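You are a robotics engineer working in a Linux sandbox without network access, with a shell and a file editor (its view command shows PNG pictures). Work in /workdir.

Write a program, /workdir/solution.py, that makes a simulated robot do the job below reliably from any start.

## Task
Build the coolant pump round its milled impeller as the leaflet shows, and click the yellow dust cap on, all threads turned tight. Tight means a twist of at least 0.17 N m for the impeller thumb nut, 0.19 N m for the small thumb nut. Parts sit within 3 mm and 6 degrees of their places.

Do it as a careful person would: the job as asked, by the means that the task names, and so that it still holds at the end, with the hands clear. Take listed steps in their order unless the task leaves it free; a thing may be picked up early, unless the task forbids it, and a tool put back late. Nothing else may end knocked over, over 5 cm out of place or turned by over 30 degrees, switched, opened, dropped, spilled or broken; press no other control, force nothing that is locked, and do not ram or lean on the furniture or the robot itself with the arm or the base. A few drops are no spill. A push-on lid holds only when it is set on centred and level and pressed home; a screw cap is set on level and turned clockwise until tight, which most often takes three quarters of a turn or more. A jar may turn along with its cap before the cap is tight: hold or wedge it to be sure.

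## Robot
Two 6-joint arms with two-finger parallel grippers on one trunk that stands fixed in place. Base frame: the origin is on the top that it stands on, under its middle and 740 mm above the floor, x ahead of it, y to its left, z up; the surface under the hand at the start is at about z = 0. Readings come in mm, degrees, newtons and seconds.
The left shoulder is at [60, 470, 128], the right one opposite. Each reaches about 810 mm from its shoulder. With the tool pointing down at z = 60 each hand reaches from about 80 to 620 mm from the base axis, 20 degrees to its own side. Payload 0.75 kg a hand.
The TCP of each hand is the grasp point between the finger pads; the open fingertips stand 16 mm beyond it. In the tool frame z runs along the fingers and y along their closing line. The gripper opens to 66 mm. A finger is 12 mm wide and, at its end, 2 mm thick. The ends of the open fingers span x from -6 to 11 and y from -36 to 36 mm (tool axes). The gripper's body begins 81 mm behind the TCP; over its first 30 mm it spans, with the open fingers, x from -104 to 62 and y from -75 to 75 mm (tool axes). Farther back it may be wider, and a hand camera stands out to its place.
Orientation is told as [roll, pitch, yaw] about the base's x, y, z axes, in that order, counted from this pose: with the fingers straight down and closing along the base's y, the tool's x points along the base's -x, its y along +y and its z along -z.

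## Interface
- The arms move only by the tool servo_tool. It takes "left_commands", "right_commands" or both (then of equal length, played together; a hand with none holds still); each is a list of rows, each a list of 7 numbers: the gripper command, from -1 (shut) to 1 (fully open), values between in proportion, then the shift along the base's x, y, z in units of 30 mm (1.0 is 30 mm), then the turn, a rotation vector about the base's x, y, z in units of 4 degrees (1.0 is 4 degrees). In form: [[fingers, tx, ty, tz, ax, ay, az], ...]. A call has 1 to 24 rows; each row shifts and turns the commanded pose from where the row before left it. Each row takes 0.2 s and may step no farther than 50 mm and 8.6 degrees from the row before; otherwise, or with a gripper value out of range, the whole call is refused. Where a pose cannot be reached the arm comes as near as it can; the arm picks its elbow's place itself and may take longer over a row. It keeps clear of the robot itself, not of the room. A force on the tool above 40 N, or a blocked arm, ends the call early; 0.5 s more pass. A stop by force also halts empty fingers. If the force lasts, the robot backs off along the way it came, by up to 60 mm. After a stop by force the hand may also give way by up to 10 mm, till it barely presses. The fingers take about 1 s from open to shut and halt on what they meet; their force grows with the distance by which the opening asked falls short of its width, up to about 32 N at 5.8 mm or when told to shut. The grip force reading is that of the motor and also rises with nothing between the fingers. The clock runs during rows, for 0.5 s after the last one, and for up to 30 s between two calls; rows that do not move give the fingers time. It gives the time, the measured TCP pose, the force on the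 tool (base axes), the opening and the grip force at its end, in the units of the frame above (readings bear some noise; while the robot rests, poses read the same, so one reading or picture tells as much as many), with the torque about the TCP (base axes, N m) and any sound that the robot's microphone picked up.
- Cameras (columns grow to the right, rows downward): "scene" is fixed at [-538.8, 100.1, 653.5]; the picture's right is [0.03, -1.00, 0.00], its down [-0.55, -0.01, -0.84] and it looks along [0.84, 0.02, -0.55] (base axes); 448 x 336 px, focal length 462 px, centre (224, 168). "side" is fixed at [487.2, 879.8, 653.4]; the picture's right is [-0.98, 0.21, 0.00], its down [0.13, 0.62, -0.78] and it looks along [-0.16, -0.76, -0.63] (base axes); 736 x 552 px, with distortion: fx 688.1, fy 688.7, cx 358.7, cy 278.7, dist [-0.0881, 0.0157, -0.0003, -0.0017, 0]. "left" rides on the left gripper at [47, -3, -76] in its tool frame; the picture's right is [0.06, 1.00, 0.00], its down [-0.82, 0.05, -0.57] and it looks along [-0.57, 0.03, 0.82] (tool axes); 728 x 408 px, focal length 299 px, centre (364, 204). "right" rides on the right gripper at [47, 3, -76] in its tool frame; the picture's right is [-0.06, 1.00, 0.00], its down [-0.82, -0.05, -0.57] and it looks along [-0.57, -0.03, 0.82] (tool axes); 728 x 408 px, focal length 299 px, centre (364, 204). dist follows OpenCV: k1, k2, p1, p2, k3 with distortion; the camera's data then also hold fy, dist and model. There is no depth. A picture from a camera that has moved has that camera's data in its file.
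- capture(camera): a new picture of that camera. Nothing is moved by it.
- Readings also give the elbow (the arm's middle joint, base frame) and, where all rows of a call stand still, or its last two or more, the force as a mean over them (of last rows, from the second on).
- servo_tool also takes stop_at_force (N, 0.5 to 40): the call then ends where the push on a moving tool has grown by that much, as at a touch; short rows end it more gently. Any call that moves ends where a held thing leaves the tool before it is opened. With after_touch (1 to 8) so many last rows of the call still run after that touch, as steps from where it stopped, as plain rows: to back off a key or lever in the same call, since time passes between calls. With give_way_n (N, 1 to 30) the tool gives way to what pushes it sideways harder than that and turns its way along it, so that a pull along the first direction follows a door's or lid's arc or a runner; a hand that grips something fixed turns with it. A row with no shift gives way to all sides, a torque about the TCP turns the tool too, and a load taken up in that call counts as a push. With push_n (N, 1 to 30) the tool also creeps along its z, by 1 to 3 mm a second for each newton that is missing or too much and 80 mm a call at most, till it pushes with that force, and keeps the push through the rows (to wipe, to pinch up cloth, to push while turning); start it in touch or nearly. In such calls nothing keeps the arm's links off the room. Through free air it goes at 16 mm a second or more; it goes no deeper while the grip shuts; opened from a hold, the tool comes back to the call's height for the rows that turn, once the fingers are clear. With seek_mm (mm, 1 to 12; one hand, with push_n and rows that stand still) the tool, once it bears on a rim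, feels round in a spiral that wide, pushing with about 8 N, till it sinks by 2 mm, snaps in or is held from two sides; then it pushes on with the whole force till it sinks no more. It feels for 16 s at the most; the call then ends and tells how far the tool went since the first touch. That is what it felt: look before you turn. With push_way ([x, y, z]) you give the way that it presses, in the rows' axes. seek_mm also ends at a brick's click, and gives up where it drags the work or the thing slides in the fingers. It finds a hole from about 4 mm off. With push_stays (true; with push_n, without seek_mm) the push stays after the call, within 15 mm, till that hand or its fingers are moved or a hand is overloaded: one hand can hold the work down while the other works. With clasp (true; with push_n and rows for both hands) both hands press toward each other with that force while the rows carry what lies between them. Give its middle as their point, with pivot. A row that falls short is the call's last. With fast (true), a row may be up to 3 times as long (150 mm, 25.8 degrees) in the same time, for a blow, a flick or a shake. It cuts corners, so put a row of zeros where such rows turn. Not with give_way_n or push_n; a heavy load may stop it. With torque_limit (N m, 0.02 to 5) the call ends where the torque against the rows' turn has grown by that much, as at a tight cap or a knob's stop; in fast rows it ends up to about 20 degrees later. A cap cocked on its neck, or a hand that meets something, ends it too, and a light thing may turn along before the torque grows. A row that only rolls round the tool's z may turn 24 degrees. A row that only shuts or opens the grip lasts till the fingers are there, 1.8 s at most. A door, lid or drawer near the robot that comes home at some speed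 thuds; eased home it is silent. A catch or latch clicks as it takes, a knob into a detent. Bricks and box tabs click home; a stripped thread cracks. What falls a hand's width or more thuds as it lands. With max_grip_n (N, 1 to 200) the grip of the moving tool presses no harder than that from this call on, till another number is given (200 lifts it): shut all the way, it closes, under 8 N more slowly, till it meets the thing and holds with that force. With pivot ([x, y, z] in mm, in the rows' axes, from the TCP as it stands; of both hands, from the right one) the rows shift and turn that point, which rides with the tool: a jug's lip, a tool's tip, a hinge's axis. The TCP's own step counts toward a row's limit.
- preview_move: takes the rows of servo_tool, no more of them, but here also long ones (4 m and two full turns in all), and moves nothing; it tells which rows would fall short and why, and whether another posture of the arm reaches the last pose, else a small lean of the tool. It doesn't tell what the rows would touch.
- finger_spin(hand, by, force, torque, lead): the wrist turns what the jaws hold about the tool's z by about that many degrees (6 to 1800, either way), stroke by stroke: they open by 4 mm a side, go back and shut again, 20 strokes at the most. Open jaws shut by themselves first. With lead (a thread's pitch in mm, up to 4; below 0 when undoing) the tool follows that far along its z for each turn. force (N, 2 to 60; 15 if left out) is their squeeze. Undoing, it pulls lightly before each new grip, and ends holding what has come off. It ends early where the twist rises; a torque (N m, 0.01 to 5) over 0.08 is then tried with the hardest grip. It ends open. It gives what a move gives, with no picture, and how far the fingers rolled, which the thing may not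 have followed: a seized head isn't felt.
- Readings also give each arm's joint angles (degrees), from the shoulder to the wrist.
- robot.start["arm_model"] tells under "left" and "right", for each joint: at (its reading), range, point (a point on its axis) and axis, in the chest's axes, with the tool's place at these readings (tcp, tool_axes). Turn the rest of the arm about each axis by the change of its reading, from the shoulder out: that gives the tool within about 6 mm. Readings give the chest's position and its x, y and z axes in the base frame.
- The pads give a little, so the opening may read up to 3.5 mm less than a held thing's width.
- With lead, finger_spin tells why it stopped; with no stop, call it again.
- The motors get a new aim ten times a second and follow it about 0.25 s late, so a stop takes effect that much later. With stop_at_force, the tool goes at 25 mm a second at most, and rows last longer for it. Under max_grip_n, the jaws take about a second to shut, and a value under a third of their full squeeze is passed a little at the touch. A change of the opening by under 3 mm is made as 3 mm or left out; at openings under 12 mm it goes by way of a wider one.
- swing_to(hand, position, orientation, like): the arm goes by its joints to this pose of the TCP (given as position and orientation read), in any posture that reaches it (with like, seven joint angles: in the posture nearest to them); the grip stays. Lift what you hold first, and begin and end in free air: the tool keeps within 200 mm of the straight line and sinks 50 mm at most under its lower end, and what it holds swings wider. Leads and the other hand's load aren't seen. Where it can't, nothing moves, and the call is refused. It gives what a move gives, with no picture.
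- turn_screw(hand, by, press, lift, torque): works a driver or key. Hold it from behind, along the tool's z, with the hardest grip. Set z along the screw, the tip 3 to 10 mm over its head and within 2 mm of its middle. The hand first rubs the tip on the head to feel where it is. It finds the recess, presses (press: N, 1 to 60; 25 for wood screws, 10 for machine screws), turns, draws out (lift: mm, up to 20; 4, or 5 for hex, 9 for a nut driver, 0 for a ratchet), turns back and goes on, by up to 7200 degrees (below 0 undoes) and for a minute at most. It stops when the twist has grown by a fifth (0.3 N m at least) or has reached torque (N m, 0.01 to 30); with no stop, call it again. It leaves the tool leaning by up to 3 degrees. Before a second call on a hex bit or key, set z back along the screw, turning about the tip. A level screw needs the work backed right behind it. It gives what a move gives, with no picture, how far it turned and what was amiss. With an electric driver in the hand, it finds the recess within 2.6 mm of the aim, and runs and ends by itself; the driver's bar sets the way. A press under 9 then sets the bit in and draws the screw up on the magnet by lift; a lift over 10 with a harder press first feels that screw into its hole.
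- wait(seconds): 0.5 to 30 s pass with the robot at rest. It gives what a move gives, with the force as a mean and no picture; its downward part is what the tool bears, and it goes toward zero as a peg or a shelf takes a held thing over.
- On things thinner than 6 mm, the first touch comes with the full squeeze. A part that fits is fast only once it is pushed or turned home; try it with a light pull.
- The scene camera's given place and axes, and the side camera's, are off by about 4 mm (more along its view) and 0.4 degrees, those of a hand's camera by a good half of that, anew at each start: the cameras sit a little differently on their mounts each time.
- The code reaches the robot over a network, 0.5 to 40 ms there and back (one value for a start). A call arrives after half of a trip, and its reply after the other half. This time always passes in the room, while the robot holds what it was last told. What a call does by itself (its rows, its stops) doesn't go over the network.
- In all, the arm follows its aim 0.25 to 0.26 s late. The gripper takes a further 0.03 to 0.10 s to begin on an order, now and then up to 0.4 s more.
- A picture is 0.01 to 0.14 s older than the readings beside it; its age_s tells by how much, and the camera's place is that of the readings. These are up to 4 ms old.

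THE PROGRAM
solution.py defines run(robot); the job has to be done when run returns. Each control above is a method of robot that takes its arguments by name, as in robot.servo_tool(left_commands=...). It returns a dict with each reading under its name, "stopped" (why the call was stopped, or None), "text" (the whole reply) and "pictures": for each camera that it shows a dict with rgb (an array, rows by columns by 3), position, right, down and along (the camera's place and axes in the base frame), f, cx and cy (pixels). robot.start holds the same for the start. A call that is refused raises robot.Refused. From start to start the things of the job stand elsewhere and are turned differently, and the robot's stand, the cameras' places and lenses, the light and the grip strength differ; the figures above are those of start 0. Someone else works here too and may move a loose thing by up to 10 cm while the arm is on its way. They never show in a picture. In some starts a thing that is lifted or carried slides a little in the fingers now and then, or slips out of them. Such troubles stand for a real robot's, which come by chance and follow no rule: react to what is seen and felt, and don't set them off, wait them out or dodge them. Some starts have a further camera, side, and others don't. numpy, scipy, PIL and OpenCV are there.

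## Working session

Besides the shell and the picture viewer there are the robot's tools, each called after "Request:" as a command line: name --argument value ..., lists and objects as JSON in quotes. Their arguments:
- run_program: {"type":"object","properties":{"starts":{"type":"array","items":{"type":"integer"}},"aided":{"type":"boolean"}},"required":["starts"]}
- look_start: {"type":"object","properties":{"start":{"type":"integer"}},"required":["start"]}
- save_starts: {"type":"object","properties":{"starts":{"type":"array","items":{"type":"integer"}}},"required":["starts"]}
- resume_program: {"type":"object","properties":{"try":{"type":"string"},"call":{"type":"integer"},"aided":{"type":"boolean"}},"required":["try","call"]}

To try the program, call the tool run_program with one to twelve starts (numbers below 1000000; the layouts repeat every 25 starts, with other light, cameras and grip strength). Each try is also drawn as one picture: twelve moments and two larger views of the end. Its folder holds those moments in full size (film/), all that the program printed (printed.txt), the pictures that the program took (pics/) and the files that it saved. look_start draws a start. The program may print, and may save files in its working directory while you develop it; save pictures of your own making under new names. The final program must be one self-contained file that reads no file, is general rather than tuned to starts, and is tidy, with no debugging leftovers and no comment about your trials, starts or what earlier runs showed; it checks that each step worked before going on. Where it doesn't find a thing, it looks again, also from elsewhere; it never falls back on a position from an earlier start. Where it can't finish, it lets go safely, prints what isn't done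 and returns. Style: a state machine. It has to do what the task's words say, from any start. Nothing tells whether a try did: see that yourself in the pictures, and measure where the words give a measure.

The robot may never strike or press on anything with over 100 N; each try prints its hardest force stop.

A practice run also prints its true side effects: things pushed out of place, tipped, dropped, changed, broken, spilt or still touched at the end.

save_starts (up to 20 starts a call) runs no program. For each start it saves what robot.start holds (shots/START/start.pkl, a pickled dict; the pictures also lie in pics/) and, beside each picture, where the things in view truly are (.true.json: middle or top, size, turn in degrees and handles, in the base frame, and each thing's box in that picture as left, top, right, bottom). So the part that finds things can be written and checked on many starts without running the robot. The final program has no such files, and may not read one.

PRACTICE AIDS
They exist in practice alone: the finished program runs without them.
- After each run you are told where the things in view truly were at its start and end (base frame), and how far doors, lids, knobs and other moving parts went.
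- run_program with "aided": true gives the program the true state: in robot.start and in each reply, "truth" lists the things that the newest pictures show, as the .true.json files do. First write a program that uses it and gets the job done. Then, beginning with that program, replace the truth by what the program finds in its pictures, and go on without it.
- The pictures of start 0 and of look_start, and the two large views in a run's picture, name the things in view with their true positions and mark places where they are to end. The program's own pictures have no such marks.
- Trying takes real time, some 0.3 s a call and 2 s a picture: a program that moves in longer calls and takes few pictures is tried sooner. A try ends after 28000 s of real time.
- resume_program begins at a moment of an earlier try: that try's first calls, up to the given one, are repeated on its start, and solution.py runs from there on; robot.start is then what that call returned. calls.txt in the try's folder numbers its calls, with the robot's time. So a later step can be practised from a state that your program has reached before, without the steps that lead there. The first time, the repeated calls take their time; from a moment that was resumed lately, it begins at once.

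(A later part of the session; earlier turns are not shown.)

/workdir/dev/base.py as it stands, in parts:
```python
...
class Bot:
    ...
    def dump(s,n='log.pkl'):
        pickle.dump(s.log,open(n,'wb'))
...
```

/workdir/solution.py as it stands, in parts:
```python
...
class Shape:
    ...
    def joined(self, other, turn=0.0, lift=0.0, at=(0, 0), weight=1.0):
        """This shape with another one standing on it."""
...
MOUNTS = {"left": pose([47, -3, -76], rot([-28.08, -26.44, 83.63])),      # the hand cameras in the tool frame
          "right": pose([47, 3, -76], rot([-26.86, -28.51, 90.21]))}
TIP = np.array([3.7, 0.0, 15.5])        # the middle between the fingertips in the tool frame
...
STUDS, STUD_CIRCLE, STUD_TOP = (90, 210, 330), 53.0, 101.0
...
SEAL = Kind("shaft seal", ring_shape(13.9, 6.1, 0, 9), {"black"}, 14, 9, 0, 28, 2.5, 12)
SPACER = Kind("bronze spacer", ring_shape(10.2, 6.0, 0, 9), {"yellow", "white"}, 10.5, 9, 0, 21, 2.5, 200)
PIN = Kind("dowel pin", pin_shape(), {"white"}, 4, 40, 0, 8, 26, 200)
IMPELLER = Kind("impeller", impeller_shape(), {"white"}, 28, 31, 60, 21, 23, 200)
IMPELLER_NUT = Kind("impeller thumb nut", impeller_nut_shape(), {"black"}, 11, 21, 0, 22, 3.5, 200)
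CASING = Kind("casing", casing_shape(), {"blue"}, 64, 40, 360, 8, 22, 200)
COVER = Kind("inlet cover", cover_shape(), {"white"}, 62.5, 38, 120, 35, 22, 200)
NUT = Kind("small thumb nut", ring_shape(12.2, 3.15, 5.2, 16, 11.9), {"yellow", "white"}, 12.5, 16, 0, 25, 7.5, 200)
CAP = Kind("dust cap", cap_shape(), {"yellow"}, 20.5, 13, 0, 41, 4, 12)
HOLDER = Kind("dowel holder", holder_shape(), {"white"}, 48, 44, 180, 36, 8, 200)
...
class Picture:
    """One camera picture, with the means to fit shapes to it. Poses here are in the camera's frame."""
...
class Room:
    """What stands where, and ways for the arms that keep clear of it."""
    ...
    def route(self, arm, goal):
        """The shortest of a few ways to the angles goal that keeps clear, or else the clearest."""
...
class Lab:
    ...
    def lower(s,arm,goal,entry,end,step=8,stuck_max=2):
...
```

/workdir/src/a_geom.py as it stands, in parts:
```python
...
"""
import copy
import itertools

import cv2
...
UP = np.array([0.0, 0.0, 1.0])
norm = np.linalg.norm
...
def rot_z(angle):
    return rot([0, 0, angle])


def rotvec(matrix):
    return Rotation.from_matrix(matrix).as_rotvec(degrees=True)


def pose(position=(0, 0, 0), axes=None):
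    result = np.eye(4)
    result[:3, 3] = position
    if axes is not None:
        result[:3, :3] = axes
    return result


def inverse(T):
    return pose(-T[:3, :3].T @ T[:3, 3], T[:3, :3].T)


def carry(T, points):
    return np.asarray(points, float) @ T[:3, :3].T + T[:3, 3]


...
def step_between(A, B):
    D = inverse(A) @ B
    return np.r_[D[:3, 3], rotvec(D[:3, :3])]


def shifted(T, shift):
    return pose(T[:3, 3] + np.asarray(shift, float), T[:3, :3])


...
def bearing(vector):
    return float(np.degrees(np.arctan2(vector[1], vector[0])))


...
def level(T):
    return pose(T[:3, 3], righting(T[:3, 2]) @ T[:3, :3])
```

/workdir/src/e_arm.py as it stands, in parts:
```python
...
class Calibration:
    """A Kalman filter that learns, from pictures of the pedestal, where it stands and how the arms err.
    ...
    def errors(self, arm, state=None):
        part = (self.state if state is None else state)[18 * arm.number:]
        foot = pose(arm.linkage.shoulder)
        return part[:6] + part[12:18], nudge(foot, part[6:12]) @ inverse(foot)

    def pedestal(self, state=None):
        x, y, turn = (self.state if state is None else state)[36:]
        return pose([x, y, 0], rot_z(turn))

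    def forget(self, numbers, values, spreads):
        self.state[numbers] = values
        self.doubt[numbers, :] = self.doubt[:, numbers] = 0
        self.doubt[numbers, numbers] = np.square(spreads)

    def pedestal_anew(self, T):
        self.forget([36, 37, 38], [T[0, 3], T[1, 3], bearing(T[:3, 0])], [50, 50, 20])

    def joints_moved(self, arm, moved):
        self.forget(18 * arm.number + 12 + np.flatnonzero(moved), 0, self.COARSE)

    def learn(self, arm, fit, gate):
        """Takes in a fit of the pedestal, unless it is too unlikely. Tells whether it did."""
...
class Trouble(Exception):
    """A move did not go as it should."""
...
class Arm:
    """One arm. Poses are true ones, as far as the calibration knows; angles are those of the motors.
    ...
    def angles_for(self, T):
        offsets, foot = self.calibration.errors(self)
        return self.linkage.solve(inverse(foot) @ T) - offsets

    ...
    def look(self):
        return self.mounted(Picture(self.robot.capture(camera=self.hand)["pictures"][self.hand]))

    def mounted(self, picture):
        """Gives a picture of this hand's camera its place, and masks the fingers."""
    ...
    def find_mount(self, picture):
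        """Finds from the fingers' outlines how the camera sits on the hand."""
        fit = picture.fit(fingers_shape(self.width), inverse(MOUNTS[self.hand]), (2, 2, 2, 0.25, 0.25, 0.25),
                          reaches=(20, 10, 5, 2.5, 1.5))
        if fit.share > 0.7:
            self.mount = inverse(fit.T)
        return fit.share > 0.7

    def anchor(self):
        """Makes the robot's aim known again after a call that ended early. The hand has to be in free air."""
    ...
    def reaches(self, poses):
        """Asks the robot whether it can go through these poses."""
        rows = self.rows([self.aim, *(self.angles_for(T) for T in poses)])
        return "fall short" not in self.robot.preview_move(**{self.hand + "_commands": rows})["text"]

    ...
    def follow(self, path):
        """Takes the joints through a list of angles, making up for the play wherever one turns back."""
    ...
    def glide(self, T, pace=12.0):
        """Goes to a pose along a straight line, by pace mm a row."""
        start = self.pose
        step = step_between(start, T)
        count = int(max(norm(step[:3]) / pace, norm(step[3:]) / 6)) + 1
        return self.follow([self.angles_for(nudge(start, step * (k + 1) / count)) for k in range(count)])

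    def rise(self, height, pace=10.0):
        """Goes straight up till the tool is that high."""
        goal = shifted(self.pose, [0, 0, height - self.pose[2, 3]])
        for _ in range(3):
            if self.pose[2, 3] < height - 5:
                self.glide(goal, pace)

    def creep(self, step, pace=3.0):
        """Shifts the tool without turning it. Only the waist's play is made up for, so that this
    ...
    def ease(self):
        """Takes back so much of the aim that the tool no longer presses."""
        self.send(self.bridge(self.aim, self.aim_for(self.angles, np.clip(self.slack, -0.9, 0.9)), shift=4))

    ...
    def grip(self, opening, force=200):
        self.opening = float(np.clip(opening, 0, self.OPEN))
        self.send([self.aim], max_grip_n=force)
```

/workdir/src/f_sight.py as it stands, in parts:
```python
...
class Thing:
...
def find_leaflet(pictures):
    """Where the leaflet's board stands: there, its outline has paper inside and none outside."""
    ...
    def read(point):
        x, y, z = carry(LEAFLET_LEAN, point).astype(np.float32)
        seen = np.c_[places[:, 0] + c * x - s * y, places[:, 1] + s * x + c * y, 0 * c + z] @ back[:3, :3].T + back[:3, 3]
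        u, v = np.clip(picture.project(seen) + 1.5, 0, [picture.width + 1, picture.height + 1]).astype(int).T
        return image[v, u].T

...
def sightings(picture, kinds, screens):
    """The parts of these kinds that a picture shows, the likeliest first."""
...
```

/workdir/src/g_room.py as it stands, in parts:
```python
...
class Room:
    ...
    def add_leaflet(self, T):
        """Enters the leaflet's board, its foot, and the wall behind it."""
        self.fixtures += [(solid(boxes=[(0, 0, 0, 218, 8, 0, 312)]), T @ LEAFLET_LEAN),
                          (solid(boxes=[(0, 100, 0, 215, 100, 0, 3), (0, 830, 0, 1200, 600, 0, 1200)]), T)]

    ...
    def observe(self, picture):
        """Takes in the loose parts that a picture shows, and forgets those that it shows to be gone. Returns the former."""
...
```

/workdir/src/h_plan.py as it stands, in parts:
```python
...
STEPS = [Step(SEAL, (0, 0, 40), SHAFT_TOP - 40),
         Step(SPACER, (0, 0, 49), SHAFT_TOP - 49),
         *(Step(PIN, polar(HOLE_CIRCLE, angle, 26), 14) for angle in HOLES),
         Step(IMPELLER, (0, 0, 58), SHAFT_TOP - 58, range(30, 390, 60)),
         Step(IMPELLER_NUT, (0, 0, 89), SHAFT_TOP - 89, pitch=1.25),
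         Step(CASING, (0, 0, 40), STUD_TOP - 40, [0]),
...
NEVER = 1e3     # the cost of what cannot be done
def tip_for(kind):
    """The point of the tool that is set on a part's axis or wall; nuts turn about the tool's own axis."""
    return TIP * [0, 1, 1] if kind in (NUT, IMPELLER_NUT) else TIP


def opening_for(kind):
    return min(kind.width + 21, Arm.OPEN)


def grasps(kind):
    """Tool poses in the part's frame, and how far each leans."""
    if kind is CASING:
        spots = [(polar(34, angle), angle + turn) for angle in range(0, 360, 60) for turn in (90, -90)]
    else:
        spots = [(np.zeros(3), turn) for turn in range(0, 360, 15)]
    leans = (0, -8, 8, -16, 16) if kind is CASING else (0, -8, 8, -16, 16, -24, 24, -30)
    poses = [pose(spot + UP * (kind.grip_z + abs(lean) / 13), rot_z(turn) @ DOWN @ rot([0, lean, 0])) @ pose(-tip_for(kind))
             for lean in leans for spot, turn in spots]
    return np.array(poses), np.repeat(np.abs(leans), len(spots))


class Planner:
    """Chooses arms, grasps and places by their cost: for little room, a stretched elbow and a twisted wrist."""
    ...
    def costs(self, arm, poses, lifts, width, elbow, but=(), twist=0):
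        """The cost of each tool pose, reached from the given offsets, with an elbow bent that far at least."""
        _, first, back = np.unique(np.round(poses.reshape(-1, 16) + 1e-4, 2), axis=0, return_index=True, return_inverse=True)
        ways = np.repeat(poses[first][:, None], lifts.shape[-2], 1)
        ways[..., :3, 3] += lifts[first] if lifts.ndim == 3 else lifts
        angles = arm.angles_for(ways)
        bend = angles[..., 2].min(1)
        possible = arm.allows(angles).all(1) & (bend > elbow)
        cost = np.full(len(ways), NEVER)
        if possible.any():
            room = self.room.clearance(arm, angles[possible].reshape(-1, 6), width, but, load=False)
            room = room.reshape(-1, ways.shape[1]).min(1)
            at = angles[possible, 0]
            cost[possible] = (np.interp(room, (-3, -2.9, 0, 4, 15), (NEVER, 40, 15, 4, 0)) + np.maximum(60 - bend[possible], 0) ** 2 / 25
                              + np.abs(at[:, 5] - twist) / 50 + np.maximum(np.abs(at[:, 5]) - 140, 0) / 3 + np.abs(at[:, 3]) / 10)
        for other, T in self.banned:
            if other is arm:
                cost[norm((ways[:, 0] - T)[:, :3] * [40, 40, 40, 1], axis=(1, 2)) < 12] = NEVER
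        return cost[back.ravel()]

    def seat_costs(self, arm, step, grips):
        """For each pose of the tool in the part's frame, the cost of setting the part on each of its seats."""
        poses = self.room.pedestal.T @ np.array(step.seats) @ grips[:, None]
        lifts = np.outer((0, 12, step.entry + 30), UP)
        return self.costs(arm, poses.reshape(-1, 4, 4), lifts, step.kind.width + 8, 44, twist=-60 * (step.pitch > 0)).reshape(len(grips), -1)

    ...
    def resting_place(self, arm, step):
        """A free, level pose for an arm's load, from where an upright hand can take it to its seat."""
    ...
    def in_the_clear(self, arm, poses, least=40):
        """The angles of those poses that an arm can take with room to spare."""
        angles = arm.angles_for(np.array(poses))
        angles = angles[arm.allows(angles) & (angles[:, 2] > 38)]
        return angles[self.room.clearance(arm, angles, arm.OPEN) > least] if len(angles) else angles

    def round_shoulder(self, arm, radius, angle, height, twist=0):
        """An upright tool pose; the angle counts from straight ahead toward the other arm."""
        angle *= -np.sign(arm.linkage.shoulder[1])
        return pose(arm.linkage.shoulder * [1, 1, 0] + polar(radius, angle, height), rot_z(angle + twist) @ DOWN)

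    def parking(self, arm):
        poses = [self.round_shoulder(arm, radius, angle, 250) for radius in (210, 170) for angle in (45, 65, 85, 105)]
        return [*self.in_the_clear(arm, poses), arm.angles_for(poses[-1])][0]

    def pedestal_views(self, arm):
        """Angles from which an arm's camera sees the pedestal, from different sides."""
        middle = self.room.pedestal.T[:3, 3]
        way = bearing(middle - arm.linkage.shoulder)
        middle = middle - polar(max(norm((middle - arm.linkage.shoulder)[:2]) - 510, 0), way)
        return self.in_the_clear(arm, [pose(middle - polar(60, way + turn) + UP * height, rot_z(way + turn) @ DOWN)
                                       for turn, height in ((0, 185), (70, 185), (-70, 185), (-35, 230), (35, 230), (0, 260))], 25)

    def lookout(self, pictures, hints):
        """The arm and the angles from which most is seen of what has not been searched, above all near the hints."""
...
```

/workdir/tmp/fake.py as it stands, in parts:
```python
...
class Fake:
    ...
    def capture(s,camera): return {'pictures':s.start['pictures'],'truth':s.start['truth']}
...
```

```bash
cd /workdir; python3 - <<'E'
s=open('src/h_plan.py').read()
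s=s.replace('''def grasps(kind):''','''def let_go_at(kind):
    """How wide the fingers open on the pedestal; inside the casing there is little room."""
    return kind.width + (5 if kind is CASING else 8)


def grasps(kind):''')
s=s.replace('''    leans = (0, -8, 8, -16, 16) if kind is CASING else (0, -8, 8, -16, 16, -24, 24, -30)
    poses = [pose(spot + UP * (kind.grip_z + abs(lean) / 13), rot_z(turn)''','''    leans, corner = ((0, -8, 8, -16), 0) if kind is CASING else ((0, -8, 8, -16, 16, -24, 24, -30), 1 / 13)
    poses = [pose(spot + UP * (kind.grip_z + abs(lean) * corner), rot_z(turn)''')
s=s.replace("lifts, step.kind.width + 8, 44,","lifts, let_go_at(step.kind), 44,")
s=s.replace("np.interp(room, (-3, -2.9, 0, 4, 15), (NEVER, 40, 15, 4, 0))","np.interp(room, (-3, -2.9, 0, 4, 15), (NEVER, 20, 8, 3, 0))")
open('src/h_plan.py','w').write(s)
E
cat > src/i_job.py <<'E'
# ----------------------------------------------------------------------- job

class GiveUp(Exception):
    """The job cannot be finished."""


class Job:
    """The state machine. Each state is a method that returns the next one."""

    TIGHT = 0.27        # N m

    def __init__(self, robot):
        self.robot, self.calibration = robot, Calibration()
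        self.arms = [Arm(robot, hand, self.calibration) for hand in MOUNTS]
        self.room = Room(self.arms)
        self.planner, self.pedestal = Planner(self.arms, self.room), self.room.pedestal
        self.steps, self.tries, self.parked = list(STEPS), Counter(), []
        self.views = {}                     # each hand's picture with open fingers
        self.arm = self.thing = self.grasp = self.seat = self.last_place = None
        self.direct = False                 # whether the grasp serves for the seat

    @property
    def step(self):
        return self.steps[0]

    def run(self, state=None):
        state = state or self.set_up
        try:
            while state:
                note_state(self, state)  #dbg
                try:
                    state = state()
                except (Trouble, self.robot.Refused) as trouble:
                    print(f"Trouble: {trouble}")
                    self.attempt("getting over trouble", 6)
                    state = self.recover
        except GiveUp as reason:
            print(f"Giving up: {reason}")
            self.stand_down()
        print("Not done: " + ", ".join(step.kind.name for step in self.steps) if self.steps else "The pump is built.")

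    def attempt(self, what, limit):
        self.tries[what] += 1
        if self.tries[what] > limit:
            raise GiveUp(f"{what} has failed {limit} times")

    # Moving and looking

    def travel(self, arm, goal):
        """Goes to a pose or to angles, after parking the other arm."""
        for other in self.arms:
            if other is not arm:
                self.park(other)
        self.parked = [other for other in self.parked if other is not arm]
        self.drive(arm, arm.angles_for(goal) if goal.ndim == 2 else goal)

    def drive(self, arm, angles):
        for _ in range(3):
            arm.anchor()
            if arm.follow(self.room.route(arm, angles)):
                return
            arm.rise(arm.pose[2, 3] + 30)
        raise Trouble(f"the {arm.hand} arm does not get through")

    def park(self, arm):
        if arm not in self.parked:
            arm.opening = arm.opening if arm.load else arm.OPEN
            self.drive(arm, self.planner.parking(arm))
            self.parked.append(arm)

    def fixed_views(self):
        """New pictures of the fixed cameras, with both arms out of the way."""
        for arm in self.arms:
            self.park(arm)
        return [Picture(self.robot.capture(camera=name)["pictures"][name])
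                for name in ("scene", "side") if name in self.robot.start["pictures"]]

    def look_round(self, hints):
        """A hand's picture of a piece of the table that has not been searched yet, if there is one."""
        arm, angles = self.planner.lookout(self.views, hints)
        if arm:
            self.travel(arm, angles)
            return arm.look()

    def see_pedestal(self, arm, picture, reach=0, least=0.33):
        """Improves the calibration by a picture of the pedestal. Tells whether it was seen where it is thought to be."""
        shape, T = self.pedestal.kind.shape, inverse(picture.camera) @ self.calibration.pedestal()
        screens = [(arm.load.kind.shape, inverse(arm.mount) @ arm.held)] if arm.load else []
        if reach:
            fit = picture.search(shape, T, (30, 30, 10, 5, 5, 8), reach, range(-6, 7, 3), screens)
        else:
            fit = picture.fit(shape, T, (5, 5, 5, 2, 2, 2), screens=screens)
        seen = fit.share > least and self.calibration.learn(arm, fit, 60)
        note(f"  pedestal {seen} share {fit.share:.2f} n {fit.count:.0f}", step_between(T, fit.T), level=0 if not seen else 1 if reach else 2)  #dbg
        self.pedestal.T = self.calibration.pedestal()
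        return seen

    def see_load(self, arm, picture, slid=2.0, tipped=3.0):
        """Finds how the load sits in the fingers, where it may have slid and tipped by about that much."""
        kind, back = arm.load.kind, inverse(arm.mount)
        spread = np.r_[np.sqrt(arm.held[:3, :3].T ** 2 @ np.square([slid, 0.6, slid])), tipped, tipped, 3 if kind.period else 0.1]
        fit = picture.fit(kind.shape, back @ arm.held, spread, (3 + 1.5 * tipped, 5, 3, 1.5, 1.5))
        note(f"  load share {fit.share:.2f}", step_between(back @ arm.held, fit.T), "w", arm.width, level=1)  #dbg
        arm.held = arm.mount @ fit.T
        return fit.share

    def sink(self, arm, T, point, least=1.0):
        """Creeps till a point of the tool is as at pose T, going down by least at any rate."""
        way = arm.miss(T, point)
        way[2] = min(way[2], -least)
        if not arm.creep(way):
            raise Trouble("the hand was stopped on its way down")

    def over_seat(self, height):
        """The tool's pose with the load that high above its seat."""
        return self.calibration.pedestal() @ pose(UP * height) @ self.seat @ inverse(self.arm.held)

    def off_seat(self):
        """How far the load's foot lies from its seat."""
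        return -self.arm.miss(self.over_seat(0), self.arm.held[:3, 3])

    def let_go(self, opening):
        arm = self.arm
        arm.ease()
        arm.load = None
        arm.grip(opening)
        arm.rise(max(arm.pose[2, 3] + 40, 150 * (norm(arm.pose[:2, 3] - self.pedestal.T[:2, 3]) < 100)))

    # States

    def set_up(self):
        pictures = {name: Picture(data) for name, data in self.robot.start["pictures"].items()}
        for arm in self.arms:
            picture = pictures.pop(arm.hand, None)
            if picture is None or arm.width < arm.OPEN - 5:
                arm.grip(arm.OPEN)
                picture = arm.look()
            arm.find_mount(picture)
            self.views[arm.hand] = arm.mounted(picture)
        board, score = find_leaflet(list(pictures.values()))
        note("leaflet", board[:2, 3], bearing(board[:3, 0]), score)  #dbg
        self.room.add_leaflet(board)
        return self.find_pedestal

    def find_pedestal(self):
        self.attempt("finding the pedestal", 5)
        self.pedestal.T, self.room.searched[:] = None, False
        pictures = self.fixed_views()
        while all(pictures):
            found = [thing for picture in pictures for thing in sightings(picture, [self.pedestal.kind], self.room.fixtures)]
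            if found:
                self.pedestal.T = max(found, key=lambda thing: thing.likeness).T
                self.calibration.pedestal_anew(self.pedestal.T)
                for picture in pictures:
                    self.room.observe(picture)
                return self.calibrate
            self.room.observe(pictures[0])
            pictures = [self.look_round([(np.array([250, 0]), 250, 1)])]
        return self.find_pedestal

    def calibrate(self):
        """Each arm looks at the pedestal from three sides; once it knows its errors, one side will do."""
        for arm in [arm for arm in self.arms if not arm.calibrated] or [self.arm]:
            good, wanted = 0, 1 if arm.calibrated else 3
            for angles in self.planner.pedestal_views(arm):
                self.travel(arm, angles)
                picture = arm.look()
                good += self.see_pedestal(arm, picture, 15 if good else 60, least=0.4)
                if good == wanted:
                    break
            else:
                return self.find_pedestal
            arm.calibrated = True
            self.room.observe(arm.mounted(picture))
            note("offsets", arm.hand, self.calibration.errors(arm)[0], self.calibration.state[36:])  #dbg
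        return self.align if self.arm and self.arm.load else self.next_step

    def next_step(self):
        self.tries.clear()
        self.last_place = None
        return self.find if self.steps else self.finish

    def find(self):
        """Chooses the likeliest of the parts that the step may need."""
        things = [thing for thing in self.room.things if thing.kind is self.step.kind]
        if not things:
            return self.search
        near = self.arm.pose[:2, 3] if self.arm and self.last_place is not None else np.zeros(2)
        self.thing = max(things, key=lambda thing: thing.worth - norm(thing.T[:2, 3] - near) / 500)
        return self.approach

    def search(self):
        """Looks over the table, first with the fixed cameras, till the step's part is seen."""
        self.attempt(f"finding the {self.step.kind.name}", 6)
        room, kind = self.room, self.step.kind
        room.searched[:] = False
        hints = [(self.pedestal.T[:3, 3], 330, 1)] + [(self.last_place, 120, 4)] * (self.last_place is not None)
        hints += [(thing.T[:3, 3], 40, 20) for thing in room.things if thing.kind.colours == kind.colours and thing.scale < 0.7]
        pictures = self.fixed_views()
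        while all(pictures):
            for picture in pictures:
                room.observe(picture)
            if any(thing.kind is kind for thing in room.things):
                return self.find
            pictures = [self.look_round(hints)]
        return self.search

    def approach(self):
        """Hovers by the part till a picture confirms it and the best grasp lies straight ahead."""
        kind, hover = self.step.kind, None
        self.attempt(f"getting to the {kind.name}", 16)
        self.last_place = self.thing.T[:3, 3]
        for _ in range(4):
            cost, plan = self.planner.plan(self.thing, self.step, self.arm if hover is not None else None)
            if plan is None:
                break
            arm, self.grasp, self.direct = plan
            note(f" plan {arm.hand} lean {np.degrees(np.arcsin(self.grasp[2, 0])):.0f} direct {self.direct} cost {cost:.0f}", arm.angles_for(self.thing.T @ self.grasp), self.thing.T[:3, 3], level=1 if hover is not None else 0)  #dbg
            T = self.thing.T @ self.grasp
            if hover is not None and arm is self.arm and norm(step_between(hover, T)) < 20:
                if arm.reaches([T @ pose(-30 * UP), T]):
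                    return self.pick
                self.planner.banned.append((arm, T))
                continue
            self.arm, hover, arm.opening = arm, T, arm.OPEN
            self.travel(arm, self.planner.hover(arm, self.thing, T))
            seen = [thing for thing in self.room.observe(arm.look()) if thing.kind is kind and thing.likeness > 0.42]
            if not seen:
                break
            if self.thing not in seen and self.thing in self.room.things and kind is not NUT:
                self.room.forget(self.thing)
            self.thing = min(seen, key=lambda thing: norm(thing.T[:3, 3] - self.thing.T[:3, 3]))
        else:
            return self.approach
        self.room.forget(self.thing)
        return self.find

    def pick(self):
        arm, thing, kind = self.arm, self.thing, self.step.kind
        self.attempt(f"gripping the {kind.name}", 8)
        tip, deep = tip_for(kind), kind.height - kind.grip_z

        def short_of_grasp(distance):
            return thing.T @ self.grasp @ pose(-distance * UP)

        arm.opening = opening_for(kind)
        arm.glide(short_of_grasp(deep + 32))
        arm.glide(short_of_grasp(deep + 22))
        self.sink(arm, short_of_grasp(deep + 10), tip)
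        picture = arm.look()
        start = inverse(picture.camera) @ thing.T
        spread = (2, 2, 0.5, 2, 2, 0.1) if kind is PIN else (5, 5, 1.5, 0.4, 0.4, 5 if kind.period else 0.1)
        screens = [(other.kind.shape, inverse(picture.camera) @ other.T) for other in self.room.things if other.kind is HOLDER]
        fit = picture.search(kind.shape, start, spread, 6, screens=screens)
        note(f"  spot share {fit.share:.2f}", step_between(start, fit.T), level=1)  #dbg
        if fit.share < 0.4:
            return self.approach
        thing.T = picture.camera @ fit.T if kind is PIN else level(picture.camera @ fit.T)
        for distance in (deep + 3, deep / 2 + 1, 2.5, 0.3):
            self.sink(arm, short_of_grasp(distance), tip, 0.3)
        miss = step_between(short_of_grasp(0), arm.pose)
        note("  at grasp", miss, level=1)  #dbg
        if norm(arm.miss(short_of_grasp(0), tip)) > 3.5:
            arm.glide(short_of_grasp(deep + 30))
            return self.approach
        arm.grip(0, kind.squeeze)
        if abs(arm.width - kind.width + 1) > 4:
            note("  wrong width", arm.width)  #dbg
            arm.grip(opening_for(kind))
            arm.glide(short_of_grasp(deep + 30))
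            return self.approach
        self.room.forget(thing)
        arm.load, arm.held = thing, inverse(arm.pose) @ thing.T
        arm.held[1, 3] -= carry(arm.held @ self.grasp, tip)[1]
        self.see_load(arm, arm.look())
        arm.rise(arm.pose[2, 3] + 50, 8)
        self.see_load(arm, arm.look(), 2, 5)
        return self.align if self.direct else self.set_down

    def set_down(self):
        """Puts the load on a free piece of the table, to take it anew from there."""
        arm = self.arm
        self.attempt(f"moving the {self.step.kind.name}", 5)
        thing, place = arm.load, self.planner.resting_place(arm, self.step)
        if place is None:
            raise GiveUp("there is no free place on the table")
        self.travel(arm, pose(UP * 50) @ place @ inverse(arm.held))
        self.see_load(arm, arm.look(), 2, 5)
        arm.glide(pose(UP * 22) @ place @ inverse(arm.held))
        for _ in range(12):
            before = (arm.pose @ arm.held)[2, 3]
            down = 6 if before > 10 else 2.5
            arm.creep(-down * UP)
            if before - (arm.pose @ arm.held)[2, 3] < 0.35 * down and before < 6:
                break
        T = level(arm.pose @ arm.held)
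        note("  set down at", T[:3, 3], arm.push)  #dbg
        thing.T = pose(T[:3, 3] * [1, 1, 0], T[:3, :3] if thing.kind.period else None)
        self.let_go(opening_for(thing.kind) - 4)
        self.room.things.append(thing)
        self.thing = thing
        return self.approach

    def align(self):
        """Brings the load just over what guides it, watching the pedestal on the way down."""
        arm, step = self.arm, self.step
        self.attempt(f"lining up the {step.kind.name}", 10)
        costs = self.planner.seat_costs(arm, step, inverse(arm.held)[None])[0]
        if costs.min() > NEVER / 2 or step.pitch and abs(arm.held[2, 2]) < np.cos(np.radians(4)):
            return self.set_down
        self.seat = step.seats[costs.argmin()]
        self.travel(arm, self.over_seat(max(step.entry + 40, STUD_TOP + 20 - self.seat[2, 3])))
        picture = arm.look()
        self.see_load(arm, picture, 1.5, 3)
        self.calibration.pedestal_nudged()
        if not self.see_pedestal(arm, picture, 15):
            self.calibration.pedestal_anew(self.pedestal.T)
            if not self.see_pedestal(arm, picture, 80, least=0.4):
                return self.find_pedestal
        arm.glide(self.over_seat(step.entry + 28))
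        arm.glide(self.over_seat(step.entry + 20))
        for height in (14, 9, 5, 2):
            self.sink(arm, self.over_seat(step.entry + height), arm.held[:3, 3])
            if height < 10:
                picture = arm.look()
                if height == 5:
                    self.see_load(arm, picture, 0.5, 1)
                if not self.see_pedestal(arm, picture):
                    return self.back_off
            note("  off", height, (self.off_seat() - UP * (step.entry + height)) @ rot_z(arm.angles[0]), rotvec((arm.pose @ inverse(self.over_seat(0)))[:3, :3]), level=1 if height == 2 else 2)  #dbg
        return self.insert if norm(self.off_seat()[:2]) < 1.15 + 0.1 * self.tries[f"lining up the {step.kind.name}"] else self.back_off

    def back_off(self):
        self.arm.rise(self.over_seat(self.step.entry + 38)[2, 3], 6)
        return self.align

    def insert(self):
        """Lowers the load till it goes no farther."""
        arm, step, stuck = self.arm, self.step, 0
        while stuck < 2 - (step.pitch > 0) and self.off_seat()[2] > -5:
            way = -self.off_seat()
            height = -way[2]
            down = 3 if height > step.entry - 4 or height < 6 else min(6, height - 3)
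            arm.creep(np.r_[way[:2] * (height > step.entry), -down])
            stuck = stuck + 1 if height - self.off_seat()[2] < 0.35 * down else 0
            note("  lower", down, self.off_seat() @ rot_z(arm.angles[0]), arm.reply[arm.hand + "_ft_force"], level=1 if stuck else 2)  #dbg
        height = self.off_seat()[2]
        if step.pitch:
            return self.screw if height < step.entry - 1.5 else self.back_off
        if step.kind is CAP:
            return self.press
        return self.release if height < 2.5 else self.back_off

    def screw(self):
        """Turns a nut down, stroke by stroke, till it is tight."""
        arm, step, kind = self.arm, self.step, self.step.kind
        arm.load, height = None, self.off_seat()[2]
        for _ in range(18):
            start = arm.angles[5]
            free = arm.twist(150 - start, torque_limit=0.12)
            height = max(height - (arm.angles[5] - start) / 360 * step.pitch, 0)
            note(f"  stroke h {height:.1f} tip", carry(inverse(self.pedestal.T @ self.seat) @ arm.pose, tip_for(kind)), f"j6 {arm.angles[5]:.0f} w {arm.width} Tq {arm.torque:.2f}", arm.reply[arm.hand + "_ft_force"], arm.slack, level=1)  #dbg
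            if (not free or arm.torque > 0.12) and self.tighten():
                return self.release
            arm.ease()
            arm.grip(kind.width + 9)
            arm.twist(-150 - arm.angles[5])
            goal = carry(self.pedestal.T @ self.seat, UP * (height + kind.grip_z))
            way = goal - carry(arm.pose, tip_for(kind))
            if norm(way[:2]) > 1.5 or abs(way[2]) > 2.5:
                note("  recentre", way, level=1)  #dbg
                arm.glide(shifted(arm.pose, way))
            arm.grip(0)
        raise GiveUp(f"the {kind.name} does not get tight")

    def tighten(self):
        """Turns on in small steps while the twist grows. Tells whether it has reached its mark."""
        arm, last = self.arm, 0.0
        for count in range(16):
            if arm.angles[5] > 165:
                break
            arm.twist(2.5)
            twist, last = (arm.torque + last) / 2, arm.torque
            note(f"  tighten j6 {arm.angles[5]:.1f} Tq {arm.torque:.3f}", level=1)  #dbg
            if twist > self.TIGHT or count == 15 and twist > 0.21:
                return True
            if count > 3 and twist < 0.07:
                break
        return False

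    def press(self):
        """Lets the cap go and pushes it home with the shut fingertips."""
        arm, kind = self.arm, self.step.kind
        note("  cap rests", self.off_seat())  #dbg
        top = carry(arm.pose @ arm.held, UP * kind.height)
        self.let_go(let_go_at(kind))
        note_truth(self)  #dbg
        arm.grip(0, 200)
        arm.glide(shifted(arm.pose, top + 10 * UP - carry(arm.pose, TIP)))
        arm.creep(top + 2 * UP - carry(arm.pose, TIP))
        for _ in range(12):
            whole = arm.creep(-3 * UP)
            note("  press", carry(arm.pose, TIP) - top, arm.reply[arm.hand + "_ft_force"], arm.slack, sounds(arm.reply))  #dbg
            if arm.push > 32 or not whole:
                break
        return self.release

    def release(self):
        self.let_go(let_go_at(self.step.kind))
        return self.check

    def check(self):
        arm, kind = self.arm, self.step.kind
        picture = arm.look()
        self.calibration.pedestal_nudged()
        self.see_pedestal(arm, picture, 10)
        back = inverse(picture.camera)
        start = back @ self.pedestal.T @ self.seat
        fit = picture.fit(kind.shape, start, (1, 1, 4, 2, 2, 3 if kind.period else 0.1), (6, 3, 1.5, 1.5),
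                          [(self.pedestal.kind.shape, back @ self.pedestal.T)])
        note(f" CHECK {kind.name} share {fit.share:.2f} n {fit.count:.0f}", step_between(start, fit.T))  #dbg
        note_truth(self)  #dbg
        self.pedestal.kind.shape = self.pedestal.kind.shape.joined(kind.shape, bearing(self.seat[:3, 0]), self.seat[2, 3], self.seat[:2, 3], 0.5)
        self.steps.pop(0)
        return self.next_step

    def recover(self):
        """Gets the hand into free air after trouble, and starts the step over."""
        for arm in self.arms:
            if arm.load and arm.width < 0.4 * arm.load.kind.width:
                self.last_place, arm.load = arm.pose[:3, 3], None
            if arm not in self.parked:
                if not arm.load:
                    arm.grip(max(arm.opening, arm.width + 8))
                arm.rise(max(arm.pose[2, 3] + 20, 150))
        if self.pedestal.T is None or not all(arm.calibrated for arm in self.arms):
            return self.find_pedestal
        return self.align if self.arm and self.arm.load else self.find

    def finish(self):
        for arm in self.arms:
            self.park(arm)

    def stand_down(self):
        """Puts down what is held and clears the hands, as far as that can be done."""
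        self.tries.clear()
        for action in [self.set_down] * bool(self.arm and self.arm.load) + [self.recover, self.finish]:
            with contextlib.suppress(Trouble, GiveUp, self.robot.Refused):
                action()


def run(robot):
    Job(robot).run()
E
python3 - <<'E'
s=open('/workdir/src/a_geom.py').read()
s=s.replace("import copy\nimport itertools\n","import contextlib\nimport copy\nimport itertools\nfrom collections import Counter\n")
open('/workdir/src/a_geom.py','w').write(s)
s=open('/workdir/src/e_arm.py').read()
s=s.replace('''    def joints_moved(self''','''    def pedestal_nudged(self):
        self.doubt[36:, 36:] += np.diag([0.8, 0.8, 0.4]) ** 2

    def joints_moved(self''')
open('/workdir/src/e_arm.py','w').write(s)
s=open('/workdir/src/h_plan.py').read()
s=s.replace('''    def round_shoulder(''','''    def hover(self, arm, thing, T):
        """Angles from which the camera sees all of a thing that is to be gripped at pose T."""
        kind = thing.kind
        wide, back = (45 if kind is PIN else kind.radius), kind.height - kind.grip_z + 45
        poses = [T @ pose([side * wide, 0, -back - far * wide]) for side, far in ((0.5, 0.8), (0, 0.8), (0.5, 0), (0, 0))]
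        return [*self.in_the_clear(arm, poses, 15), arm.angles_for(poses[-1])][0]

    def round_shoulder(''')
open('/workdir/src/h_plan.py','w').write(s)
E
cat > dev/x_dbg.py <<'E'


# ---- development harness
import pickle,time,sys
np.set_printoptions(suppress=True,precision=1,linewidth=220)
KINDS={'shaft seal':SEAL,'bronze spacer':SPACER,'milled impeller':IMPELLER,'dowel pin':PIN,'pump casing':CASING,'inlet cover':COVER,'impeller thumb nut':IMPELLER_NUT,'dust cap':CAP,'small thumb nut':NUT,'dowel holder':HOLDER}
class Spy:
    def __init__(s,robot): s.r=robot; s.start=robot.start; s.Refused=robot.Refused; s.truth=robot.start.get('truth'); s.n=0; s.last=robot.start; s.cams=[]
    def __getattr__(s,name):
        f=getattr(s.r,name)
        def g(**k):
            try: r=f(**k)
            except s.Refused as e: s.n+=1; note('REFUSED',name,str(e)[:300]); raise
            s.n+=1; s.last=r
            if r.get('truth'): s.truth=r['truth']
            if sounds(r): note('SOUND',sounds(r))
            return r
        return g
def sounds(r): return [l[:120] for l in r.get('text','').split('\n') if 'sound' in l.lower() or 'heard' in l.lower()]
SPY=None; LOG=None; CAMS=[]; _print=print
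def note(*a,level=0):
    s=f'[{SPY.n}] '+' '.join(f'{x:.2f}' if isinstance(x,float) else str(x) for x in a)
    LOG.write(f'{level} {s}\n'); LOG.flush()
    if level<0: _print(s)
def print(*a): note(*a,level=-1)
def note_sightings(pic,seen):
    note('  sees',', '.join(f'{t.kind.name.split()[0]}-{t.kind.name.split()[-1]} {t.T[0,3]:.0f},{t.T[1,3]:.0f} {t.likeness:.2f}/{t.scale:.1f}' for t in seen),level=1)
def note_truth(job):
    tr=SPY.truth
    if not tr: return
    p=[t for t in tr if t['name']=='pump pedestal']
    if not p: return
    P=pose([*p[0]['centre'][:2],0],rot_z(p[0]['yaw'])); c=carry(P@job.seat,[0,0,8])
    ts=[t for t in tr if KINDS.get(t['name']) is job.step.kind]
    if ts:
        t=min(ts,key=lambda t:norm(t['centre']-c)); note('   truth',t['name'],carry(inverse(P),t['centre']),t['foot_top_z'],'tilt',t['tilt'],'ped',p[0]['centre'][:2],p[0]['yaw'])
class _P(pickle.Pickler):
    def persistent_id(s,o):
        if isinstance(o,Spy): return ('robot',)
        if isinstance(o,Kind) and o.name!='pedestal': return ('kind',o.name)
        if isinstance(o,Step): return ('step',STEPS.index(o))
        if isinstance(o,type) and globals().get(o.__name__) is o and o.__module__==__name__: return ('class',o.__name__)
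class _U(pickle.Unpickler):
    def persistent_load(s,p):
        if p[0]=='robot': return SPY
        if p[0]=='step': return STEPS[p[1]]
        if p[0]=='kind': return [k for k in globals().values() if isinstance(k,Kind) and k.name==p[1]][0]
        return globals()[p[1]]
def note_state(job,state):
    name=state.__name__
    note('==',name,job.step.kind.name if job.steps else '',f"t={job.arms[0].reply.get('time',0):.0f}",level=0)
    if name in ('next_step','recover','align','screw','press','find_pedestal','check'):
        for v in job.views.values(): v._edge_maps=v._colours=None; v.rgb=v.tone=None
        for a in job.arms: a.reply={k:v for k,v in a.reply.items() if k!='pictures'}
        with open(f'ck_{SPY.n}.pkl','wb') as f: _P(f).dump((SPY.n,SPY.truth,job,name))
    if name==STOP_AT[0] and len(STEPS)-len(job.steps)>=STOP_AT[1]: raise SystemExit
_look=Arm.look
def _logged(arm):
    p=_look(arm); CAMS.append(dict(n=SPY.n,hand=arm.hand,camera=p.camera,mount=arm.mount,width=arm.width,ped=arm.calibration.pedestal(),held=arm.held if arm.load else None,load=arm.load and arm.load.kind.name,truth=SPY.truth,doubt=p.doubt)); return p
Arm.look=_logged
def run(robot):
    global SPY,LOG
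    SPY=Spy(robot); LOG=open('log.txt','w'); t0=time.process_time()
    try:
        if FROM: SPY.n,SPY.truth,job,name=_U(open(FROM,'rb')).load(); job.run(getattr(job,name))
        else: Job(SPY).run()
    except SystemExit: pass
    except Exception:
        import traceback; note(traceback.format_exc()[-900:],level=-1)
    finally: pickle.dump(CAMS,open('cams.pkl','wb')); _print('calls',SPY.n,'cpu',round(time.process_time()-t0))
E
cat > dev/build.sh <<'E'
#!/bin/bash
# build.sh final | build.sh [FROM-checkpoint] [stop-state stop-step]
cd /workdir
if [ "$1" = final ]; then cat src/*.py | grep -v '#dbg' > solution.py
else cat src/*.py dev/x_dbg.py > solution.py; echo "FROM='$1'; STOP_AT=('$2',${3:-0})" >> solution.py; fi
python3 -c "import ast;ast.parse(open('solution.py').read())"
E
cat > dev/lg <<'E'
#!/bin/bash
# lg run level [grep-from] 
awk -v L=${2:-0} '$1<=L || $1 !~ /^-?[0-9]$/ {sub(/^-?[0-9] /,""); print}' /workdir/runs/$1/log.txt | cut -c1-${W:-200}
E
chmod +x dev/lg; dev/build.sh; python3 tmp/p1.py | cut -c1-150 | sed -n '1p;7p;16p'
```

```text
 0 l-16:11 l +0: 4 l-16: 9 l-30:17 l +0: 2 l +0: 2 l -8:11 l-16: 6 l +0: 2 l +0: 3 l +0: 2 l -8: 3 1s
 6 l +0: 4 l +0: 4 r -8: 4 r -8: 2 l +0: 2 l +0: 3 l +0: 9 r -8: 3 r +0: 1 l +0: 3 l +0: 2 r +8: 6 1s
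15 l +0: 4 l +0: 5 r-30:24 r-16: 7 l +0: 2 l +0: 3 l +0: 8 l +0: 2 r -8:31>l1 l +0: 2 r +0:30>l2 l-16: 8 2s
```

Request:
run_program --starts '[6]' --aided true

```text
start 6: the program ran to its end; ended at 1013 s after 875 calls; force stops 0; side effects: none; picture: runs/015_start6/film.png
truly, at the start (base frame, mm): shaft seal middle [416.0, 177.0, 5.0], turned -171.0 degrees; bronze spacer middle [217.0, 213.0, 5.0], turned 95.0 degrees; milled impeller middle [537.0, 288.0, 16.0], turned -122.0 degrees; dowel pin middle [7.0, -110.0, 24.0], turned -113.0 degrees; dowel pin middle [-13.0, -156.0, 24.0], turned -113.0 degrees; pump casing middle [388.0, 387.0, 20.0], turned 165.0 degrees; inlet cover middle [204.0, -184.0, 19.0], turned -54.0 degrees; impeller thumb nut middle [107.0, 248.0, 11.0], turned -141.0 degrees; dust cap middle [-38.0, -356.0, 7.0], turned -172.0 degrees; small thumb nut middle [42.0, -279.0, 8.0], turned -110.0 degrees; small thumb nut middle [206.0, 144.0, 8.0], turned 19.0 degrees; small thumb nut middle [321.0, 168.0, 8.0], turned -108.0 degrees; leaflet middle [535.0, -145.0, 133.0], turned -128.0 degrees; pump pedestal middle [240.0, 14.0, 51.0], turned -135.0 degrees
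truly, at the end (base frame, mm): milled impeller middle [240.0, 14.0, 73.0], turned -134.0 degrees; dowel pin middle [290.0, 28.0, 46.0], turned -135.0 degrees; pump casing middle [239.0, 12.0, 60.0], turned -135.0 degrees; inlet cover middle [244.0, 26.0, 99.0], turned -15.0 degrees; impeller thumb nut middle [240.0, 14.0, 99.0], turned -86.0 degrees; dust cap middle [241.0, 14.0, 115.0], turned 24.0 degrees; small thumb nut middle [189.0, 0.0, 96.0], turned -66.0 degrees; small thumb nut middle [278.0, -24.0, 96.0], turned 167.0 degrees; small thumb nut middle [254.0, 65.0, 96.0], turned -62.0 degrees; dowel holder middle [-3.0, -133.0, 10.0], turned -113.0 degrees; pump pedestal middle [240.0, 14.0, 51.0], turned -135.0 degrees; leaflet middle [535.0, -145.0, 133.0], turned -128.0 degrees
[875] The pump is built.
calls 875 cpu 30
```

```bash
cd /workdir; git add -A src dev >/dev/null; git commit -qm "first full job" ; dev/lg 015_start6 0 | grep -v "== \(find\|pick\|insert\|release\|check\|approach\|next_step\) " | cut -c1-170
```

```text
[0] == set_up shaft seal t=0
[0] leaflet [460. -87.] -128.00 1.6173247
[0] == find_pedestal shaft seal t=0
[6] == calibrate shaft seal t=4
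[13] offsets left [-0.  -0.   0.4  2.4  0.8 -3.5] [ 242.1   16.6 -134.1]
[21] offsets right [ 0.4  0.2 -0.3  0.3 -0.8 -1. ] [ 241.5   16.  -134.2]
[21]  plan left lean 0 direct True cost 5 [-39.6  29.6  88.2  -2.4  61.   -6.2] [414.2 174.6  -0.1]
[37] == align shaft seal t=52
[70]  CHECK shaft seal share 0.90 n 28 [ 0.1  0.1 -0.7 -0.4  0.1  0. ]
[70]    truth shaft seal [-0.7  0.7 45. ] [40.0, 49.0] tilt 0 ped [240.0, 14.0] -135.00
[70]  plan left lean 0 direct True cost 5 [-58.8   4.6 128.   -2.5  46.1   4.6] [214.7 213.   -0.2]
[85] == align bronze spacer t=101
[116]  CHECK bronze spacer share 0.87 n 38 [ 0.   0.7  2.5 -1.  -1.1 -0. ]
[116]    truth bronze spacer [-0.7  0.7 54. ] [49.0, 58.0] tilt 0 ped [240.0, 14.0] -135.00
[116]  plan right lean -8 direct True cost 3 [ 98.4   6.3 119.3  -3.3  47.7  19. ] [  11.3 -109.9    5.1]
[132] == align dowel pin t=132
[143] == back_off dowel pin t=132
[146] == align dowel pin t=132
[172]  CHECK dowel pin share 0.81 n 22 [ 0.1 -0.1 -0.9 -0.3  0.2 -0. ]
[172]    truth dowel pin [-46.   26.2  46. ] [26.0, 66.0] tilt 0 ped [240.0, 14.0] -135.00
[172]  plan right lean -8 direct True cost 2 [102.4  -0.7 128.7  -1.   45.3   6.3] [  -9.8 -157.7    3.9]
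[187] == align dowel pin t=132
[198] == back_off dowel pin t=132
[199] == align dowel pin t=132
[221]  CHECK dowel pin share 0.80 n 22 [-0.1  0.3 -1.2  0.3  0.5 -0. ]
[221]    truth dowel pin [ -0.7 -51.6  46. ] [26.0, 66.0] tilt 0 ped [240.0, 14.0] -135.00
[221]  plan left lean 0 direct True cost 2 [-21.2  37.4  70.3  -2.4  71.    6.9] [536.  284.3  -1.6]
[237] == align impeller t=242
[257] == back_off impeller t=261
[258] == align impeller t=264
[276] == back_off impeller t=278
[277] == align impeller t=280
[297] == back_off impeller t=296
[298] == align impeller t=299
[325]  CHECK impeller share 0.65 n 65 [ 0.   0.  -0.   0.  -0.1 -0.3]
[325]    truth milled impeller [ 0.  0. 73.] [58.0, 89.0] tilt 0 ped [240.0, 14.0] -135.00
[325]  plan left lean 0 direct True cost 3 [-78.1  -8.  143.5  -2.4  43.3   0.3] [105.8 248.8  -0.8]
[340] == align impeller thumb nut t=336
[353] == back_off impeller thumb nut t=348
[354] == align impeller thumb nut t=350
[368] == screw impeller thumb nut t=359
[422]  CHECK impeller thumb nut share 0.73 n 39 [-0.4 -0.2 -0.5  0.4 -0.1 -0. ]
[422]    truth impeller thumb nut [ 0.  0. 99.] [89.0, 110.0] tilt 0 ped [240.0, 14.0] -135.00
[422]  plan left lean 0 direct True cost 10 [-15.4  12.7 110.5  -2.2  55.5  93.3] [389.  382.9  -3.6]
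[431] == search casing t=466
[434]  plan left lean 0 direct True cost 10 [-15.4  12.8 110.5  -2.2  55.5  93.3] [389.1 382.9  -3.7]
[449] == align casing t=486
[481]  CHECK casing share 0.89 n 96 [ 0.6 -0.3 -0.2 -0.1 -0.   0.1]
[481]    truth pump casing [ 2.1  0.7 60. ] [40.0, 80.0] tilt 0 ped [240.0, 14.0] -135.00
[481]  plan right lean -8 direct True cost 3 [ 64.4  -1.2 131.3  -2.8  43.2  15.3] [ 197.8 -190.3    0.1]
[497] == align inlet cover t=518
[508] == back_off inlet cover t=518
[509] == align inlet cover t=518
[532]  CHECK inlet cover share 0.83 n 93 [-0.  -0.1 -0.5  0.3  0.2 -0.1]
[532]    truth inlet cover [-11.3  -5.7  99. ] [80.0, 118.0] tilt 0 ped [240.0, 14.0] -135.00
[532]  plan left lean 0 direct False cost 31 [-65.6  11.8 116.2  -2.3  51.   27.6] [205.1 146.6   0.8]
[548] == set_down small thumb nut t=576
[557]   set down at [104.6 -59.9   0.6] 10.50
[560]  plan right lean 0 direct True cost 2 [ 83.3  20.2 103.5  -0.5  57.   -5.4] [104.6 -59.9   0. ]
[576] == align small thumb nut t=592
[590] == screw small thumb nut t=592
[644]  CHECK small thumb nut share 0.84 n 55 [-0.3 -0.5  1.7  1.3 -0.8  0. ]
[644]    truth small thumb nut [ 0.  53.7 96. ] [88.0, 104.0] tilt 0 ped [240.0, 14.0] -135.00
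[644]  plan left lean 0 direct True cost 3 [-49.   18.  106.4  -2.3  54.5  -0.8] [318.6 170.8   0.9]
[661] == align small thumb nut t=734
[676] == screw small thumb nut t=748
[722]  CHECK small thumb nut share 0.84 n 55 [ 0.4 -0.3  1.  -1.4  0.6  0. ]
[722]    truth small thumb nut [-46.  -26.2  96. ] [88.0, 104.0] tilt 0 ped [240.0, 14.0] -135.00
[722]  plan right lean 0 direct True cost 3 [ 95.3 -17.  151.7  -0.5  46.1   6.5] [  41.4 -284.6    0.1]
[739] == align small thumb nut t=829
[751] == back_off small thumb nut t=829
[752] == align small thumb nut t=829
[768] == screw small thumb nut t=829
[815]  CHECK small thumb nut share 0.87 n 54 [-0.6 -0.   1.2 -0.2  0.2 -0. ]
[815]    truth small thumb nut [ 46.  -26.2  96. ] [88.0, 104.0] tilt 0 ped [240.0, 14.0] -135.00
[815]  plan right lean 8 direct True cost 6 [131.6 -15.6 152.3  -1.1  52.2  -1.7] [ -41.5 -355.4   -0.7]
[832] == align dust cap t=829
[854] SOUND ['heard: snap']
[858] == press dust cap t=829
[858]   cap rests [-0.   1.8 -6.9]
[861]    truth dust cap [ -0.7   0.7 115. ] [108.0, 121.0] tilt 0 ped [240.0, 14.0] -135.00
[865]   press [0.1 0.1 9.2] [3.1, 3.0, 20.7] [ 0.8  2.   1.9 -4.  -3.3 -0.9] []
[866]   press [0.2 0.1 9.1] [3.3, 1.2, 23.4] [ 0.6  2.2  2.2 -3.2 -4.  -1.6] []
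[867]   press [0.1 0.1 9.2] [1.5, -0.3, 25.6] [ 0.5  2.6  2.1 -2.9 -3.9 -2.8] []
[868]   press [0.2 0.1 9.1] [2.4, -0.7, 28.3] [ 0.6  2.8  2.3 -3.2 -4.6 -1. ] []
[869]   press [0.2 0.1 9.1] [2.6, -2.1, 31.6] [ 0.8  3.1  2.5 -3.3 -5.2 -1.4] []
[870]   press [0.1 0.  9.1] [1.7, -3.3, 34.9] [ 0.6  3.3  2.7 -2.6 -6.  -1. ] []
[874]  CHECK dust cap share 0.96 n 41 [-0.1 -0.3  1.1 -0.3  0.1 -0. ]
[874]    truth dust cap [ -0.7   0.7 115. ] [108.0, 121.0] tilt 0 ped [240.0, 14.0] -135.00
[874] == finish  t=829
[875] The pump is built.bash: git: command not found
bash: git: command not found
```

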